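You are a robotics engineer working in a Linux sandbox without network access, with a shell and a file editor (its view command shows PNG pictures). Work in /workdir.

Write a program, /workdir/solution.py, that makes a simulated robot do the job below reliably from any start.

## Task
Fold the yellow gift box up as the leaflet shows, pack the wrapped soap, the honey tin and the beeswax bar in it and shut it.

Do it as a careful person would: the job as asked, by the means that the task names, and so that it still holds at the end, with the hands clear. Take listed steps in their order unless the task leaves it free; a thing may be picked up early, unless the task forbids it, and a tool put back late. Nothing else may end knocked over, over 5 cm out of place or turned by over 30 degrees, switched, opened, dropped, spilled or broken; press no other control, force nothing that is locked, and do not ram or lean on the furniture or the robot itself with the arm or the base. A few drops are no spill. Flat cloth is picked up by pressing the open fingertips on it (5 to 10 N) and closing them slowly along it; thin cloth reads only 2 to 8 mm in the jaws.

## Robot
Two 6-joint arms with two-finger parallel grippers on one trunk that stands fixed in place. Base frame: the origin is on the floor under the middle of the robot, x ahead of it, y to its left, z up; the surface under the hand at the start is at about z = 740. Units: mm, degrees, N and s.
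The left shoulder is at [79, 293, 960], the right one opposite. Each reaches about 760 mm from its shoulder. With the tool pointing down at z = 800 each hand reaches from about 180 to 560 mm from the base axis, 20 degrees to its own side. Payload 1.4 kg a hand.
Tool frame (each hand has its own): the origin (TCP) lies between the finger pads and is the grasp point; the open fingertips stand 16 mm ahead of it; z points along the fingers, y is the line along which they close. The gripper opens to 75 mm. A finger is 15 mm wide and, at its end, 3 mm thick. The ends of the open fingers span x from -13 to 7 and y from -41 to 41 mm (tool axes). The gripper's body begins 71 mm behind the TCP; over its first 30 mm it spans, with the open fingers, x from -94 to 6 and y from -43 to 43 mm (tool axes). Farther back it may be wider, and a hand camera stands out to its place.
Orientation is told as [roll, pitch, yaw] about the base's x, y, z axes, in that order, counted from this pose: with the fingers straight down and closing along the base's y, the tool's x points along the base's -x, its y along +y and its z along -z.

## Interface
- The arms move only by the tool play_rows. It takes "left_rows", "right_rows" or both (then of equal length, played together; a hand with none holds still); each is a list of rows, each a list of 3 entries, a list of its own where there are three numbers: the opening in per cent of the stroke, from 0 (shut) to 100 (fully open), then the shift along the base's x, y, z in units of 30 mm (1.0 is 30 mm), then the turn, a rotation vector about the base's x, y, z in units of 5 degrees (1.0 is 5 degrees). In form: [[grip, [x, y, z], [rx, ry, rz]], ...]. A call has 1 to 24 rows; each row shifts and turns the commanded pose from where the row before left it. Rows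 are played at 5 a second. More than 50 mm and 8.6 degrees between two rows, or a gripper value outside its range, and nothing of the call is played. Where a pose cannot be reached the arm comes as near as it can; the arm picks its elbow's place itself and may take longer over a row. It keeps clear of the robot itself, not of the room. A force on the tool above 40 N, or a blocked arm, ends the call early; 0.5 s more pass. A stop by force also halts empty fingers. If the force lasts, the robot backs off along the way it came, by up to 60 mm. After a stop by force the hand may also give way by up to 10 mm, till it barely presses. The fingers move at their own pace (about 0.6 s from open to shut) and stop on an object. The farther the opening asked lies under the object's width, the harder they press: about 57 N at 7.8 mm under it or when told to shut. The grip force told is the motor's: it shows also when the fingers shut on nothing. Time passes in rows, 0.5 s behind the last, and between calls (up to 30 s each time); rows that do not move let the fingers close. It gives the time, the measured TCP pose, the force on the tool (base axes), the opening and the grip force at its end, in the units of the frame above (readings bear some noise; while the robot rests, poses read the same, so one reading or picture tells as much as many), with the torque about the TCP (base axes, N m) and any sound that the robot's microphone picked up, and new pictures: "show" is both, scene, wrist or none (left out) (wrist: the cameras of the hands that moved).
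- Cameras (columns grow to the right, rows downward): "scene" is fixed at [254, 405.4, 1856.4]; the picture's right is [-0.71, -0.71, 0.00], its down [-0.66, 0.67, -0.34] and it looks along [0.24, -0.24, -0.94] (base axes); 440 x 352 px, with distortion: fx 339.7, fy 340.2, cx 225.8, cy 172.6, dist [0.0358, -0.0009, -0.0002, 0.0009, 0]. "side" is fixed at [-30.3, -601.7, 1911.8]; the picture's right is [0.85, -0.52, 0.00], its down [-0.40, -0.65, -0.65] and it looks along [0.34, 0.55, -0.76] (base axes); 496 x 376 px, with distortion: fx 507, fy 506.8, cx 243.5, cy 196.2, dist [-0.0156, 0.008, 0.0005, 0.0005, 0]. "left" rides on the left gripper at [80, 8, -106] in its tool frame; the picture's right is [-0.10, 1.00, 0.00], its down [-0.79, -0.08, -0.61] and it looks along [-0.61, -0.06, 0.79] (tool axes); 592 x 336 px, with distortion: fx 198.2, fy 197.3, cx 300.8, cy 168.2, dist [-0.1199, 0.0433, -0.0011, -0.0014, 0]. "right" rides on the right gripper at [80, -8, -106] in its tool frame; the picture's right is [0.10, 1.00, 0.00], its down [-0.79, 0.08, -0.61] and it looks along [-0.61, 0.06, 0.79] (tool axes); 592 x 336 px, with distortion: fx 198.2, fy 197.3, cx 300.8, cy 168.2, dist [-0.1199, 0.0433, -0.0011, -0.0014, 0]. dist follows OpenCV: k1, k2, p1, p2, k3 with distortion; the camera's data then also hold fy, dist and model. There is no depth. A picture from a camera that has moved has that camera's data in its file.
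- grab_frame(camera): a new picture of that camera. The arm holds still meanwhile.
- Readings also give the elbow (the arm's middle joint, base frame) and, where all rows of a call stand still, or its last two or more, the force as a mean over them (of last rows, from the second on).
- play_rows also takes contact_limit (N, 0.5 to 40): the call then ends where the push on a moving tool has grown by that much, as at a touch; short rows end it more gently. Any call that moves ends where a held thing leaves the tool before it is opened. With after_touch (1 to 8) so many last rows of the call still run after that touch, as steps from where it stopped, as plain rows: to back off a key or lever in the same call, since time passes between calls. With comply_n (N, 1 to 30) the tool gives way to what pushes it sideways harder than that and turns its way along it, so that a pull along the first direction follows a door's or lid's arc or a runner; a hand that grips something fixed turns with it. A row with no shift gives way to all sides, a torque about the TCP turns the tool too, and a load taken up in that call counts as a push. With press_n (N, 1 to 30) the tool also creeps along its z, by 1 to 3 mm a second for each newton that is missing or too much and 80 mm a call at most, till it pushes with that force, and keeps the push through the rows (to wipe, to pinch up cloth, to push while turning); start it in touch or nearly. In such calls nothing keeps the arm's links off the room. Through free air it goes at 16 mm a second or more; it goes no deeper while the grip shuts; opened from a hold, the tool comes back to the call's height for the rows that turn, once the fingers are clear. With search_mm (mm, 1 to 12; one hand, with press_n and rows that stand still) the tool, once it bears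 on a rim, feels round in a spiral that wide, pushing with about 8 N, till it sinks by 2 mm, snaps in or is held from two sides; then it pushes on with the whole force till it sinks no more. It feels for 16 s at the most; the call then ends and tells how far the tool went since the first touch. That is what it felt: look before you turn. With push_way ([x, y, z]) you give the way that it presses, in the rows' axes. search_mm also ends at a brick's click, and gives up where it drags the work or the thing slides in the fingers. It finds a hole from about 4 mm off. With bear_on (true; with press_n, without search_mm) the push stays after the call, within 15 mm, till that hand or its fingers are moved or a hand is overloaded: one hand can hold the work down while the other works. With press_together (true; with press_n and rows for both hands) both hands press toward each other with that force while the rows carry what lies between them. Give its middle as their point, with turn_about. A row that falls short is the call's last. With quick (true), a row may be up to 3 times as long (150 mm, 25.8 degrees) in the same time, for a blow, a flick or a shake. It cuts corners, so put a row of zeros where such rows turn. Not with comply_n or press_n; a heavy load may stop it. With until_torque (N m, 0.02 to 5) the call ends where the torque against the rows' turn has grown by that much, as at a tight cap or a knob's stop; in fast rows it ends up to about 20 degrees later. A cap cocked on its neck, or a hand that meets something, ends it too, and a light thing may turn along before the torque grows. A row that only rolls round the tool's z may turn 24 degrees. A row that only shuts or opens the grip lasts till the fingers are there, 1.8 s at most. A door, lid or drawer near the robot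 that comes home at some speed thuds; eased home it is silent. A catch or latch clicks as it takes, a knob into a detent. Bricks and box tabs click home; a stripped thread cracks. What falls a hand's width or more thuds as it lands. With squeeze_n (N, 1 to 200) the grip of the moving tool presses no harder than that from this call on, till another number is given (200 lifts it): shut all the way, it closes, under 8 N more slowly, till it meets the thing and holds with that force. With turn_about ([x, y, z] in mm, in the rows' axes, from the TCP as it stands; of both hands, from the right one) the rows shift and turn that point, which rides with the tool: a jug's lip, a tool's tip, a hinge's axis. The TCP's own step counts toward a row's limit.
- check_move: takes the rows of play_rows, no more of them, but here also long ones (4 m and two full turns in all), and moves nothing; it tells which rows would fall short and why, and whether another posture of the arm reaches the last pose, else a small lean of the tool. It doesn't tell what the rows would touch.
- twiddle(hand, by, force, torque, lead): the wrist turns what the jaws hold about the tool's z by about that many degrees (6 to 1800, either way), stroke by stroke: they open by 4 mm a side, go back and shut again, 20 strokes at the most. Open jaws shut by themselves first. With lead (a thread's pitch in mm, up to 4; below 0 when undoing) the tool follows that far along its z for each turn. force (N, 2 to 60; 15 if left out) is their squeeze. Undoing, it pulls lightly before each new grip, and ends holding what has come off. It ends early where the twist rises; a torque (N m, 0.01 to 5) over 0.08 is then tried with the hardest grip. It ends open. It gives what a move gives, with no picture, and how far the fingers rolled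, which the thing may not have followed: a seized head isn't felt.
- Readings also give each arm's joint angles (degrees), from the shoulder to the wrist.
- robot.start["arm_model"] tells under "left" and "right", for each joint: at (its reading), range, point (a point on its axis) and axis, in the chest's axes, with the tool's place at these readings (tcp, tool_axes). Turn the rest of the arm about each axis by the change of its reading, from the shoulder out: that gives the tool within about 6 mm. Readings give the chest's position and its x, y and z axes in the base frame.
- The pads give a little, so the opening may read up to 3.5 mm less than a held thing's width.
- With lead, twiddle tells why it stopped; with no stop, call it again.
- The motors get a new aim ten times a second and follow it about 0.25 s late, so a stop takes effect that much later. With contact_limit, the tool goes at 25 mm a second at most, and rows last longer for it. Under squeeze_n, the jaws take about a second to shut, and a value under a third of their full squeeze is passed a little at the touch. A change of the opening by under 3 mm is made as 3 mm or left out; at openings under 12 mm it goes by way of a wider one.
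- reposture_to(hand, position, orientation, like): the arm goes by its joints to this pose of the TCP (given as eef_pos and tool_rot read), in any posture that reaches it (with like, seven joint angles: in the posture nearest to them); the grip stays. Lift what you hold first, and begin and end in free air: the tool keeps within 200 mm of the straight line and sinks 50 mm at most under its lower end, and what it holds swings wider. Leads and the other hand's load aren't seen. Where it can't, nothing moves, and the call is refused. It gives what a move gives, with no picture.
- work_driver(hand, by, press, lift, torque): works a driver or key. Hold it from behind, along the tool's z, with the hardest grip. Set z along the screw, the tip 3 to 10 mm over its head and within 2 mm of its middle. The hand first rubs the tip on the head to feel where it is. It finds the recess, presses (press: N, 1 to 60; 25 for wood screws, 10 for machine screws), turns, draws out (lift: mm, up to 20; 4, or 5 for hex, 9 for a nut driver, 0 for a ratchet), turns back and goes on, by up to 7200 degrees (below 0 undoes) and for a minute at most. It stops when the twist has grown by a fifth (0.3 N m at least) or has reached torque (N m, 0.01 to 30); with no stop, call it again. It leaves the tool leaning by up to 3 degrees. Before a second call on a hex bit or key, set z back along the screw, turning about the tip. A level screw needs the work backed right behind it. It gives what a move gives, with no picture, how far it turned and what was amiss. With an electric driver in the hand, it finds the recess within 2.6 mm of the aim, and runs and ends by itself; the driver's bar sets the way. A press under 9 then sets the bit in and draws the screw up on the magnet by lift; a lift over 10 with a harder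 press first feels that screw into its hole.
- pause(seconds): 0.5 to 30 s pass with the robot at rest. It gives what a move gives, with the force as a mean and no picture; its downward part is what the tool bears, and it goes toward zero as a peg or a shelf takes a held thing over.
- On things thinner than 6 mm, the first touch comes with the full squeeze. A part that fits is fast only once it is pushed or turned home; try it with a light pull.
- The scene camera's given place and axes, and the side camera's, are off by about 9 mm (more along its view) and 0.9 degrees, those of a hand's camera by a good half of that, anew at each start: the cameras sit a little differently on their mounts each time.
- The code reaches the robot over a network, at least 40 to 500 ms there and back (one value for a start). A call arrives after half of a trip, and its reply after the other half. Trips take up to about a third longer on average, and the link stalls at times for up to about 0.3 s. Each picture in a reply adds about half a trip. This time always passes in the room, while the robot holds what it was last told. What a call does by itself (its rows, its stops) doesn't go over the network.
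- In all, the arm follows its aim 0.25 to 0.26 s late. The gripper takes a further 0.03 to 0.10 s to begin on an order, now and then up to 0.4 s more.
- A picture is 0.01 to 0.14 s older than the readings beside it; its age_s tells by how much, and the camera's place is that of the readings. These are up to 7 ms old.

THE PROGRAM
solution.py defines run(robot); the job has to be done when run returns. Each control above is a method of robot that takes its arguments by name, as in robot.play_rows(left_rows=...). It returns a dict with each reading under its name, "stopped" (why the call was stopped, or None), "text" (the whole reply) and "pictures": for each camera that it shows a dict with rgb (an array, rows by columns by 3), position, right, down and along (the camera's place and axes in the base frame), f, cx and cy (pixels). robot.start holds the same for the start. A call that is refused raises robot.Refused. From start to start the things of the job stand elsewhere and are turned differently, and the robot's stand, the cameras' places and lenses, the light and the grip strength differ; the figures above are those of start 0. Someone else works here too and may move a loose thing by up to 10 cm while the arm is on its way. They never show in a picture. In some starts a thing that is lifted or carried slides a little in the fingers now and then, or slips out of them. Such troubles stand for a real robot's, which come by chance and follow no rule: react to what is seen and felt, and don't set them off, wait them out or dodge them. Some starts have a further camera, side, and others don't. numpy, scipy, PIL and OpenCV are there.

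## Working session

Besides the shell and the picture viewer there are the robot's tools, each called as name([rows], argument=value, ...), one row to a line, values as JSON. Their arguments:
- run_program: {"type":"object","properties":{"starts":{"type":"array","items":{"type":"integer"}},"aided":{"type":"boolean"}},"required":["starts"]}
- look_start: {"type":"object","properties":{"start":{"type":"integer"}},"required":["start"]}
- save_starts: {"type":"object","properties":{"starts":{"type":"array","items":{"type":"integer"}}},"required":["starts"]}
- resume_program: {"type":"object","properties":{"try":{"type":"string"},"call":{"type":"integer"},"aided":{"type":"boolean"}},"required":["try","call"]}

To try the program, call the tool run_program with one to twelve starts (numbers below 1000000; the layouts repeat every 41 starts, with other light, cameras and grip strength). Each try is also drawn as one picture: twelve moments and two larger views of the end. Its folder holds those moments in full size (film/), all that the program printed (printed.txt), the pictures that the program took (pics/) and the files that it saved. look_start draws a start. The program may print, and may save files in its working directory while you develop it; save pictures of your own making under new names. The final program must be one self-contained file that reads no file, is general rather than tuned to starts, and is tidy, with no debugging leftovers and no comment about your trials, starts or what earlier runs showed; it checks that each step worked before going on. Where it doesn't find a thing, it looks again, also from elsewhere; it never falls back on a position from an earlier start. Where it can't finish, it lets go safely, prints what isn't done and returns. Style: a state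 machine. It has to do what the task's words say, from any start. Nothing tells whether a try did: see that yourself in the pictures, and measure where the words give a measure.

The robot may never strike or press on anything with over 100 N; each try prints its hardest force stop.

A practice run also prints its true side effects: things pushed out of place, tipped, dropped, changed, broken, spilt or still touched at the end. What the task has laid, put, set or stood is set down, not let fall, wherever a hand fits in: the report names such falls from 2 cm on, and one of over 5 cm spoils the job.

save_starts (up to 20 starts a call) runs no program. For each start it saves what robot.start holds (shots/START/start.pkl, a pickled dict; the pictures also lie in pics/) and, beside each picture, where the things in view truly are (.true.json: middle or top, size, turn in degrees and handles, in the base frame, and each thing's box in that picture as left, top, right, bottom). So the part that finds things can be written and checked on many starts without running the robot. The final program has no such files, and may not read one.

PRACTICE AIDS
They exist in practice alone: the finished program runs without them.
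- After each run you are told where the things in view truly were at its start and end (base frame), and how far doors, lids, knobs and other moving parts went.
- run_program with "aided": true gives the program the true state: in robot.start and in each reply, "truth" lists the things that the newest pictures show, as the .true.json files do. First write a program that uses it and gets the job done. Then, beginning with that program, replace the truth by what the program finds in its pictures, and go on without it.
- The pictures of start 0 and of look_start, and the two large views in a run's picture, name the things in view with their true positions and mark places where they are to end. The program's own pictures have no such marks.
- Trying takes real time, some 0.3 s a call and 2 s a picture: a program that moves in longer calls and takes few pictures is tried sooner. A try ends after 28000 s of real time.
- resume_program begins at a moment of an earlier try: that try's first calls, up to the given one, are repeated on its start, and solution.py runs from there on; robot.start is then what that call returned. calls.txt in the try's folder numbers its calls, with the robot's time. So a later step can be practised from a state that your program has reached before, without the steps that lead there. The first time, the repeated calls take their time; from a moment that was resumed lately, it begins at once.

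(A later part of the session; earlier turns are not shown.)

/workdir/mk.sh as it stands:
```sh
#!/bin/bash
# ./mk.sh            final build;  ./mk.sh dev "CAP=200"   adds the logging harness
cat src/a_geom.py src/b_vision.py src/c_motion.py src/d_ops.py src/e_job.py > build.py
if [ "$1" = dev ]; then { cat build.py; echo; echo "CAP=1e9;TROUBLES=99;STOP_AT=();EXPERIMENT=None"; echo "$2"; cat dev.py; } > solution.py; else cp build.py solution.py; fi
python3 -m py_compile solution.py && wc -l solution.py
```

```bash
cd /workdir && cat src/e_job.py
```

```text
# -------------------------------------------------------------------------- the state machine

class State(enum.Enum):
    SURVEY = "finding the blank"
    CALIBRATE = "measuring the arms against the blank"
    CREASE_FRONT = "creasing the front wall"
    RAISE_FRONT = "raising the front wall"
    RAISE_BACK = "raising the back wall"
    FOLD_EARS = "folding the ears in"
    CREASE_FLAP = "bending a side flap up"
    ROLL_WALL = "rolling a side wall in"
    PACK = "packing"
    CREASE_TUCK = "folding the tuck flap"
    FOLD_WING = "folding a wing"
    SHUT_LID = "shutting the lid"
    PRESS_LID = "pressing the lid home"
    FINISH = "taking the hands away"
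    DONE = "done"


GRIPS = {"flat": (grip_flat, [(0,), (-45,), (45,)]),
         "front": (grip_front, [(45, 0, -1), (50, -30, 1)]),
         "wall": (grip_wall, [(52,)])}
PARKED = {LEFT: vec(45, -10, 100, 80, 0, 0), RIGHT: vec(-25, -10, 100, 80, 0, 0)}
LATCHED = {"outer": 90, "top": 81, "inner": 99, "front ear": 89.5, "back ear": 89.5}
CURLED = {"outer": 48, "top": 56, "inner": 49, "front ear": 85, "back ear": 85}
CLAMP_HEIGHTS = (17, 28, 14, 28, 20)
PACKING_ORDER, PACK_HEIGHT = (WAX, SOAP, TIN), 115
LOOKOUTS = [(480, -280), (620, -130), (440, -20), (340, -200), (600, -420)]
SPARE_SPOTS = list(itertools.product(range(320, 601, 25), range(-440, -19, 25)))
CREASE_PEAKS = (52, 43, 34)
PUSHING_YAWS = (70, -100, 90, -120)
MOST_TRIES = 5
AMPLE = 12


def slants_for(angle):
    """The slants at which the fingers get under a front wall that stands so far up."""
    return (25, 16, 7)[:1 + (angle > 13) + (angle > 19)]


def bends_back(fold):
    """Whether anything but the table keeps a fold from going below zero."""
    return fold.endswith(("ear", "wing", "lid", "tuck"))


class Job:
    def __init__(self, robot):
        self.belief = Belief()
        self.rig, self.planner = Rig(robot, self.belief), Planner(self.belief)
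        self.first_views = [View(name, picture, robot.start) for name, picture in robot.start["pictures"].items()]
        self.views = []
        self.holds = {LEFT: None, RIGHT: None}      # the kind of hold that each hand has on the box
        self.engaged = set()                        # the hands that are not in free air
        self.load = None                            # the carrying hand, and how to put its good back
        self.spots = {}                             # where each good was last seen
        self.board = None
        self.pushes, self.last_way = 0, None        # how often the front wall has been pushed over, and how
        self.slid = False                           # whether the blank gave way to the last of these pushes
        self.misses = collections.defaultdict(list)     # for each way of creasing, how far off its tries were
        self.unfolded = set(FOLDS) - {"front"}
        self.surveyed = self.creased = self.finished = False
        self.calibrated, self.rolled, self.latched, self.packed = set(), set(), set(), set()
        self.tries = collections.Counter()

    # ------------------------------------------------------------------------- transitions

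    def run(self):
        state, subject = self.next_state()
        while state is not State.DONE:
            self.tries[state, subject] += 1
            if self.tries[state, subject] > MOST_TRIES:
                return self.give_up(state, subject)
            try:
                getattr(self, state.name.lower())(*[subject] * (subject is not None))
            except Shifted:
                self.tries[state, subject] -= 0.5
            except Trouble as trouble:
                print(f"Trouble in {state.value}: {trouble}")
                self.recover()
            state, subject = self.next_state()
        print("The box is folded, packed and shut.")

    def next_state(self):
        """The first step that the box, as last seen, still needs."""
        folds = self.belief.folds
        if not self.surveyed:
            return State.SURVEY, None
        for side in set(HAND) - self.calibrated:
            return State.CALIBRATE, side
        if folds["back"] < 40:
            if folds["front"] < 4 or not self.creased:
                return State.CREASE_FRONT, None
            doubtful = self.slid or folds["front"] < 86
            if folds["front"] < 78 or (doubtful and self.pushes < 2):
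                return State.RAISE_FRONT, None
            return State.RAISE_BACK, None
        loose = [side for side in (RIGHT, LEFT) if side not in self.latched]
        for side in loose:
            if side not in self.rolled and self.open_ears(side):
                return State.FOLD_EARS, side
            if side not in self.rolled and folds[SIDE[side] + "outer"] < 17:
                return State.CREASE_FLAP, side
        for side in loose:
            return State.ROLL_WALL, side
        for good in PACKING_ORDER:
            if good not in self.packed:
                return State.PACK, good
        if folds["lid"] < 55:
            if folds["tuck"] < 62:
                return State.CREASE_TUCK, None
            for side in (RIGHT, LEFT):
                if folds[SIDE[side] + "wing"] < 82:
                    return State.FOLD_WING, side
            return State.SHUT_LID, None
        if folds["lid"] < 86:
            return State.PRESS_LID, None
        return (State.DONE if self.finished else State.FINISH), None

    def open_ears(self, side):
        return [wall for wall in ("front", "back") if self.belief.folds[f"{SIDE[side]}{wall} ear"] < 52]

    def recover(self):
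        """Lets go of everything, takes the hands away and measures the whole box again."""
        for step in (self.put_back, self.back_out, self.park, self.look_again):
            try:
                step()
            except (Trouble, Shifted) as trouble:
                print(f"Trouble in recovering: {trouble}")

    def give_up(self, state, subject):
        self.recover()
        subject = f" ({HAND.get(subject) or subject.name})" if subject else ""
        unpacked = ", ".join(good.name for good in GOODS if good not in self.packed) or "none"
        print(f"Not done: {state.value}{subject} keeps failing. Side walls latched: {len(self.latched)} of 2. "
              f"Goods not packed: {unpacked}. Lid at {self.belief.folds['lid']:.0f} of 90 degrees.")

    # ---------------------------------------------------------------------------- looking

    def look(self, sides=(), check=()):
        """Measures the box, above all the folds to check. Raises Shifted if it has been moved."""
        names = self.rig.fixed_cameras[:2 if check else 1] + [HAND[side] for side in sides]
        self.views = [self.rig.view(name) for name in names]
        belief, before = self.belief, self.belief.place
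        mean, cov = belief.mean.copy(), belief.cov.copy()
        for turn, distance in ((0, 0), (24, 100), (60, 260)):
            if distance:
                belief.locate(self.views[0], turn, distance)
                belief.fit(self.views)
            for name in check:
                belief.sweep(self.views, name, np.arange(-42 if bends_back(name) else 0, 125, 6), 300)
            if belief.fit(self.views):
                break
            belief.mean, belief.cov = mean.copy(), cov.copy()
        else:
            belief.loosen("place", (10, 10, 4))
            raise Trouble("the box does not look as expected")
        if not check and norm((belief.place - before) * (1, 1, 3)) > 22:
            raise Shifted("the box has been moved")

    def expect(self, sigma=6, **angles):
        """Notes what a step should have made of the folds, and that it may have moved the box."""
        for name in self.free_folds():
            self.belief.loosen(name, 3.5 if abs(self.belief[name][0]) > 10 else 1)
        for name, angle in angles.items():
            self.belief.reset(name, angle, sigma)
        self.belief.loosen("place", (3, 3, 1.5))

    def free_folds(self):
        fast = {SIDE[side] + name for side in self.latched for name in LATCHED}
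        fast |= {SIDE[side] + name for side in self.rolled for name in CURLED if name != "outer"}
        fast |= {"front", "back"} if self.latched else set()
        fast |= {prefix + "wing" for prefix in SIDE.values() if self.belief[prefix + "wing"][0] > 82}
        return [name for name in FOLDS if name not in fast | self.unfolded and "top" not in name]

    def look_again(self):
        if not self.surveyed or len(self.calibrated) < 2:
            return
        self.belief.loosen("place", (10, 10, 5))
        self.look([LEFT, RIGHT], self.free_folds())

    def note_goods(self, views, goods=GOODS):
        """Notes where these views show the goods that lie outside the box."""
        card = placed(self.belief.place, np.vstack(panel_points(self.belief.folds, "cloud")))
        found = {}
        for good in goods:
            spots = [(misfit + bool(view.side), place) for view in views
                     for misfit, place in spot_good(good, view, self.belief.camera(view), TABLE + BOARD_SIZE[2])
                     if self.planner.clearance(placed(place, Z[None]), skip=("board", *GOODS)) > 25
                     and norm(card[card[:, 2] < TABLE + 30, :2] - place[:2]).min() > 15
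                     and all(norm(place[:2] - other[:2]) > 30 for other in found.values())]
            if spots:
                found[good] = min(spots, key=lambda spot: spot[0])[1]
        for good, place in found.items():
            self.note_spot(good, place)
        return found

    def note_spot(self, good, place):
        self.spots[good] = place
        self.planner.set_solid(good, block(place, good.length, good.width, BOARD_SIZE[2] + good.height))

    def forget(self, good):
        del self.planner.solids[good]
        return self.spots.pop(good)

    def note_room(self, views):
        """Notes the leaflet, the goods, their board, and how near the table surely reaches."""
        for view in views:
            corners = None if view.side else spot_leaflet(view, self.belief.camera(view))
            if corners is not None:
                self.planner.set_solid("leaflet", corners)
                break
        self.note_goods(views)
        known = [np.vstack(self.belief.rims())]
        self.board = spot_board(views[0], self.belief.camera(views[0]), list(self.spots.values()))
        if self.board is not None:
            known.append(block(self.board, *BOARD_SIZE))
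            self.planner.set_solid("board", known[-1])
        self.planner.set_table(np.vstack(known))

    # ----------------------------------------------------------------------------- moving

    def follow(self, side, path, place=None):
        self.rig.follow({side: path}, self.belief.place if place is None else place)

    def arm_spheres(self, side, q=None):
        q = self.rig.joints(side) if q is None else q
        return self.belief.true_posture(side, q).spheres(self.rig.arms[side].gap)

    def travel(self, side, q, gap=None):
        arm = self.rig.arms[side]
        gap = arm.gap if gap is None else gap
        load = 45 if self.load else 0
        width = self.rig.gap(side) if self.load else (gap + arm.gap) / 2
        self.rig.swing(side, self.planner.route(side, arm.aim, q, width, self.arm_spheres(-side), load), gap)

    def make_way(self, side, obstacles):
        """Draws a free arm back until it is well clear of these sets of spheres."""
        for share in (0, 0.35, 0.7, 1):
            q = self.rig.arms[side].aim
            q = q + share * (PARKED[side] - q)
            if self.holds[side] or min(apart(self.arm_spheres(side, q), s) for s in obstacles) > 55:
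                break
        if share:
            self.travel(side, q)

    def go_to(self, side, path, place):
        """Brings a hand to the beginning of a path and the other one out of the way."""
        self.let_go(side)
        self.make_way(-side, [self.planner.spheres(side, move, place) for move in path])
        self.travel(side, joints_at(self.belief, side, path[0], place), path[0].gap)

    def begin(self, side, operation, *arguments):
        """Goes to where an operation begins, looks from there and returns its path as then seen."""
        self.go_to(side, sided(operation, side, self.belief.folds, *arguments), self.belief.place)
        self.look([side])
        self.engaged.add(side)
        return sided(operation, side, self.belief.folds, *arguments)

    def end(self, side, *also, **angles):
        """After an operation: measures the folds that it should have made or may have changed."""
        self.engaged.discard(side)
        self.expect(**angles)
        self.look([side], [*angles, *also])

    def hold(self, side, kind, operation, *arguments):
        path = self.begin(side, operation, *arguments)
        self.follow(side, path.stage("start"))
        self.holds[side] = kind
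        self.belief.loosen("place", (1.5, 1.5, 0.7))
        return path

    def held(self, side):
        return self.rig.goal(side, self.belief.place)

    def let_go(self, side):
        if self.holds[side]:
            self.holds[side] = None
            self.follow(side, release(self.held(side)))
            self.engaged.discard(side)
            self.belief.loosen("place", (2, 2, 1))

    def park(self):
        for side in sorted(HAND, key=lambda side: -self.rig.readings[HAND[side] + "_eef_pos"][2]):
            self.let_go(side)
            self.travel(side, PARKED[side])

    def back_out(self):
        """Withdraws the hands from wherever a step has left them, one that holds the box last."""
        for side in sorted(self.engaged, key=lambda side: bool(self.holds[side])):
            try:
                self.withdraw(side)
            except Trouble as trouble:
                print(f"Trouble in withdrawing: {trouble}")
                self.rig.swing(side, [lifted(self.rig.joints(side), 70)], self.rig.arms[side].gap)
            self.holds[side] = None
            self.engaged.discard(side)
        for side in HAND:
            self.rig.resync(side)

    def withdraw(self, side):
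        gap = self.rig.gap(side)
        pinching = self.rig.arms[side].gap < gap - 0.8 or self.holds[side] in ("front", "wall", "ear")
        self.rig.swing(side, [self.rig.joints(side)], min(gap + 24 * pinching, STROKE))
        start = self.rig.arms[side].goal.then(squeeze=FULL_SQUEEZE)
        ends = [start.then(start.point - length * start.axes[:, 2] + rise * Z)
                for length, rise in ((100, 10), (60, 50), (20, 80))]
        end = max(ends, key=lambda move: min(self.planner.leeway(side, move, ON_TABLE), 3))
        self.follow(side, [start, end], ON_TABLE)

    def put_back(self):
        load, self.load = self.load, None
        if load and self.rig.gap(load[0]) > 10:
            side, path, place = load
            if side in self.engaged:
                start = self.rig.measured(side)
                self.follow(side, [start.then(vec(*start.point[:2], PACK_HEIGHT))], ON_TABLE)
            self.travel(side, joints_at(self.belief, side, path[0], place))
< truncated lines 321-693 >
...by."""
        missed = None
        for lookout in [None, *LOOKOUTS]:
            for _ in range(3):
                if good in self.spots:
                    view, missed = self.look_down_on(self.spots[good]), self.forget(good)
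                    if good in self.note_goods([view], [good]) and norm((self.spots[good] - missed)[:2]) < 40:
                        return True
            if lookout is None:
                self.park()
            views = [self.look_down_on(vec(*lookout))] if lookout else []
            found = self.note_goods(views + [self.rig.view(name) for name in self.rig.fixed_cameras])
            if good in found and missed is not None and good.shift(found[good], missed) < 10:
                return True
        return False

    def support_at(self, place):
        if self.board is None:
            return BOARD_SIZE[2]
        on_board = (np.abs((vec(*place[:2], 0) - vec(*self.board[:2], 0)) @ rot(self.board[2] * Z)) < BOARD_SIZE / 2)
        return BOARD_SIZE[2] * on_board.all()

    def room_for(self, side, move, frames, good):
        """How clear a hand on a good stays of the box and of the other things."""
        card = placed(self.belief.place, np.vstack(panel_points(self.belief.folds, "cloud")))
        centres, radii = self.planner.spheres(side, move, frames)
        radii = np.where(radii < 20, np.maximum(radii - 13, 4), radii)      # the fingers are flatter than their spheres
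        return np.minimum(apart((centres, radii), (card, np.full(len(card), 6))),
                          self.planner.clearance(centres, radii, skip=("board", good)))

    def best_pick(self, good, place, sides, grasps, skews):
        """Hand, frame and grasp of the most comfortable grip on a good, or None."""
        turns = [(turn, 0) for turn in range(0, 360, 15)] if good.round else itertools.product((0, 180), skews)
        turns, skews = np.array(list(turns)).T
        frames, best = place + np.outer(turns + skews, Z), (2, None)
        for side, (lean, offset) in itertools.product(sides, grasps):
            if good.round and offset:
                continue
            path = pick_good(good, self.support_at(place), (lean, offset))
            liking = 16 - np.abs(skews) / 4 + offset / 6 - abs(lean) / 20 - 2 * (side == LEFT)
            score = np.min([liking, self.room_for(side, path[2], frames, good),
                            *(self.planner.leeway(side, move, frames) for move in path)], 0)
            if score.max() > best[0]:
                best = score.max(), (side, frames[score.argmax()], (lean, offset))
        return best[1]

    def fetching_pick(self, good, place):
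        most = 35 if good is WAX else 20
        return self.best_pick(good, place, HAND, FETCHING_GRASPS, np.arange(-most, most + 1, 5))

    def places_clear_of_goods(self):
        """The places at which the box leaves the right hand room to take the goods."""
        card, (axes, origins) = cKDTree(np.vstack(panel_points(self.belief.folds, "cloud"))), table_frame(PLACES)
        free = np.ones(len(PLACES), bool)
        for good, spot in self.spots.items():
            pick = self.best_pick(good, spot, [RIGHT], [PACKING_GRASP], (0,))
            if pick:
                centres, radii = self.planner.spheres(RIGHT, pick_good(good, 0, PACKING_GRASP)[2], pick[1])
                distances = card.query((centres - origins[:, None]) @ axes, distance_upper_bound=70)[0]
                free &= (distances - radii).min(-1) > 15
        return PLACES[free]

    def pack(self, good):
        tasks = [Task(RIGHT, set_good(g, vec(*g.berth), PACKING_GRASP, PACK_HEIGHT)) for g in GOODS]
        if self.planner.comfort_here(tasks) < 6:
            self.station(sorted(HAND, key=lambda side: not self.holds[side]), "wall", lambda holder, grip: tasks,
                         liked=[self.places_clear_of_goods()])
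        for side in HAND:
            self.let_go(side)
        if not self.find_good(good):
            if self.seen_inside(good):
                return self.packed.add(good)
            raise Trouble(f"the {good.name} is not to be seen")
        direct = self.best_pick(good, self.spots[good], [RIGHT], [PACKING_GRASP], (-10, 0, 10))
        if not direct:
            return self.fetch(good)
        self.pick(good, *direct)
        self.put(RIGHT, set_good(good, vec(*good.berth), PACKING_GRASP, PACK_HEIGHT), None)
        self.packed.add(good)

    def fetch(self, good):
        """Brings a good that is hard to get at to where the right hand can take it well."""
        if not (self.shuttle(good) or self.slide(good) or self.clear_way(good)):
            raise Trouble(f"there is no way to get at the {good.name}")
        raise Shifted("a good has been brought to a better spot")

    def pick(self, good, side, frame, grasp):
        support = self.support_at(frame)
        path = pick_good(good, support, grasp)
        self.go_to(side, path, frame)
        spot = self.spots[good]
        if good.shift(self.note_goods([self.rig.view(HAND[side])], [good]).get(good, spot), spot) > 11:
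            raise Shifted(f"the {good.name} has been moved")
        self.forget(good)
        self.engaged.add(side)
        self.follow(side, path, frame)
        self.load = side, set_good(good, support * Z, grasp, 85), frame
        self.engaged.discard(side)

    def put(self, side, path, place):
        """Sets the carried good down along a path in the frame at this place, or in the box."""
        self.go_to(side, path, self.belief.place if place is None else place)
        if place is None:
            self.look([side])
        self.engaged.add(side)
        self.follow(side, path.stage("start"), place)
        self.load = None
        self.follow(side, path.stage("leave"), place)
        self.engaged.discard(side)

    def spare_spot(self, good, side, frame, grasp, lanes):
        """Where a good that is held in this way can be set down for the right hand to take, or None."""
        middle = frame if self.board is None else self.board
        on_board = placed(middle, np.outer(range(-100, 101, 20), Y))[:, :2]
        on_table = [spot for spot in SPARE_SPOTS if not self.support_at(spot)]
        taken, best = cKDTree(np.vstack([*self.belief.rims(), *lanes])), (-np.inf, None)
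        for spots, support in ((on_board, BOARD_SIZE[2]), (on_table, 0)):
            places = np.array([(*spot, yaw) for spot in spots for yaw in range(-90, 91, 15)], float).reshape(-1, 3)
            bodies = footprint(places, good.length + 20, good.width + 46)
            astray = np.maximum(self.planner.off_known_table(bodies), 0)
            free = ((self.planner.clearance(bodies, skip=("board",) * bool(support) + (good,)) > 4)
                    & (taken.query(bodies)[0].min(-1) > 30) & (astray < 130)
                    & (bodies[..., 0].min(-1) > self.planner.table_edge + 20))
            places, astray = places[free], astray[free]
            moves = [(side, move) for move in set_good(good, support * Z, grasp, 85)[:3:2]]
            moves += [(RIGHT, move) for move in pick_good(good, support, PACKING_GRASP)[:3:2]]
            room = np.min([*(self.planner.leeway(s, move, places) for s, move in moves),
                           *(self.room_for(s, move, places, good) for s, move in moves[1::2])], 0)
            score = np.where(room > 3, np.minimum(room, 18) - norm(places - frame) / 100 - astray / 15, -np.inf)
            if score.max(initial=-np.inf) > best[0]:
                best = score.max(), places[score.argmax()]
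        return best[1]

    def shuttle(self, good, lanes=()):
        """Carries a good to a better spot, if a grasp gets at it and there is such a spot."""
        pick = self.fetching_pick(good, self.spots[good])
        place = pick and self.spare_spot(good, *pick, lanes)
        if place is None:
            return False
        side, _, grasp = pick
        self.pick(good, *pick)
        self.put(side, set_good(good, self.support_at(place) * Z, grasp, 85), place)
        self.note_spot(good, place)
        return True

    def free_shifts(self, good):
        """The straight shifts of a good that keep it clear of other things and of the board's edge."""
        place, card = self.spots[good], cKDTree(np.vstack(self.belief.rims()))
        support = self.support_at(place)

        def room(shift):
            body = footprint(place + shift, good.length, good.width)
            return min(self.planner.clearance(body, skip=("board",) * bool(support) + (good,)),
                       card.query(body)[0].min() - 20)

        least = min(room(0 * X) - 1, 10)
        for turn in range(0, 360, 30 if good.round else 90):
            way = rot((place[2] + turn) * Z) @ X
            for length in range(30, 61 if good.round else 91, 15):
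                if room(length * way) < least or self.support_at(place + (length + 25) * way) != support:
                    break
                yield length * way

    def sliding_path(self, good, shift):
        """The steepest path on which the right hand gets behind a good to shift it, or None."""
        place, frame = self.spots[good], self.facing(self.spots[good])
        lengthwise = abs(shift @ rot(place[2] * Z) @ X) > norm(shift) / 2
        depth, way = (good.length if lengthwise else good.width) / 2, shift @ rot(frame[2] * Z) / norm(shift)
        square = atan2(way[1], way[0]) % 180 - 90
        for margin, first_lean, yaw in itertools.product((10, 3, -12), (15, 30, 45, 55, 60, 65), (square, 90, -90)):
            behind = self.support_at(place) * Z - (depth + margin) * way
            for last_lean in sorted({min(first_lean, lean) for lean in (45, 55, 65)}):
                path = slide_good(behind, (norm(shift) + 10) * way, yaw, first_lean, last_lean)
                if ((first_lean <= 45 or abs(yaw) > 70)
                        and all(self.planner.leeway(RIGHT, move, frame) > 1 for move in path)
                        and all(self.room_for(RIGHT, move, frame, good) > 1 for move in path)):
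                    return path
        return None

    def slide(self, good):
        """Shoves a good to where a grasp gets at it, or else nearer to the arm, if there is a way."""
        place, frame = self.spots[good], self.facing(self.spots[good])
        toward_arm = -rot(frame[2] * Z) @ X
        shifts = sorted(self.free_shifts(good), key=lambda shift: norm(shift) - shift @ toward_arm / 2)
        enough = (shift for shift in shifts if self.fetching_pick(good, place + shift * (1 - 12 / norm(shift))))
        nearer = sorted((shift for shift in shifts if shift @ toward_arm > 20), key=lambda shift: -shift @ toward_arm)
        for shift in itertools.chain(enough, nearer):
            path = self.sliding_path(good, shift)
            if path:
                self.go_to(RIGHT, path, frame)
                self.engaged.add(RIGHT)
                self.follow(RIGHT, path, frame)
                self.engaged.discard(RIGHT)
                self.note_spot(good, place + shift)
                return True
        return False

    def clear_way(self, good):
        """Sets the good that lies next to this one aside, off the lane from this one to the arm."""
        place = self.spots[good]
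        lane = placed(self.facing(place), np.array([(x, y, 0) for x in range(-160, 41, 20) for y in (-50, 0, 50)]))
        others = sorted(set(self.spots) - {good}, key=lambda other: norm((self.spots[other] - place)[:2]))
        return any(self.find_good(other) and self.shuttle(other, [lane]) for other in others)

    def seen_inside(self, good):
        path = set_good(good, vec(0, 0, CARD), PACKING_GRASP, PACK_HEIGHT + 30)
        self.go_to(RIGHT, [path[0].then(gap=STROKE)], self.belief.place)
        views = [self.rig.view(name) for name in (*self.rig.fixed_cameras, "right")]
        return any(norm(place[:2] - self.belief.place[:2]) < 70 for view in views for height in (CARD, 20)
                   for _, place in spot_good(good, view, self.belief.camera(view), TABLE + height))

    def lid_station(self, holders, operations):
        """A holder brings the box to where the other hand can do the first of these, or all of them."""
        folds = self.belief.folds
        later = {**folds, "tuck": max(folds["tuck"], 78), "lid": -15}
        for count in range(len(operations), 0, -1):
            def tasks(holder, grip):
                return [Task(-holder, sided(operation, -holder, later if k else folds), grip)
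                        for k, operation in enumerate(operations[:count])]
            try:
                holder = self.station(holders, "wall", tasks, [{"lid": -50}] * (crease_tuck in operations))
            except Trouble:
                if count == 1 or self.engaged - {side for side in HAND if self.holds[side]}:
                    raise
            else:
                self.bear_down(holder, 6)
                return -holder

    def crease_tuck(self):
        side = self.lid_station([LEFT], [crease_tuck, fold_wing])
        self.follow(side, self.begin(side, crease_tuck))
        self.end(side, lid=-16, tuck=80)

    def fold_wing(self, side):
        last = self.belief.folds[SIDE[-side] + "wing"] >= 82
        self.lid_station([-side], [fold_wing, shut_lid] if last else [fold_wing])
        self.follow(side, self.begin(side, fold_wing))
        self.belief.loosen("lid", 4)
        self.end(side, **{SIDE[side] + "wing": 95})

    def shut_lid(self):
        side = self.lid_station(sorted(HAND, key=lambda side: not self.holds[side]), [shut_lid])
        path = self.begin(side, shut_lid)
        self.follow(side, path.stage("start"))
        self.holds[-side] = None
        way_out = release(self.held(-side), 100)
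        self.follow(-side, way_out.to(way_out[-1].point + vec(0, -side * 70, 40)))
        self.engaged.discard(-side)
        for move in path.stage("shut"):
            try:
                self.follow(side, [move])
            except Slipped:     # the front wall takes the tuck off the finger
                self.follow(side, [move])
        self.expect(2, tuck=92, **{SIDE[s] + "wing": 92 for s in HAND})
        self.belief.loosen("place", (8, 8, 4))
        self.end(side, lid=90)

    def press_lid(self):
        def room(way):
            path = sided(press_lid, way[0], self.belief.folds, *way[1:])
            return min(AMPLE, *(self.planner.leeway(way[0], move, self.belief.place) for move in path),
                       *(self.planner.clearance(*self.planner.spheres(way[0], move, self.belief.place))
                         for move in path))

        side, *way = max(((side, heading, lean) for lean in (20, 35, 50) for heading in (0, -45, 45, -90)
                          for side in HAND), key=room)
        self.follow(side, self.begin(side, press_lid, *way))
        self.end(side, lid=90)

    def finish(self):
        self.park()
        self.look(check=["lid"])
        self.finished = self.belief.folds["lid"] >= 86


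def run(robot):
    Job(robot).run()
```

```bash
cd /workdir && ./mk.sh && cp solution.py solution_071.py && tail -3 solution.py
```

```text
2574 solution.py

def run(robot):
    Job(robot).run()
```

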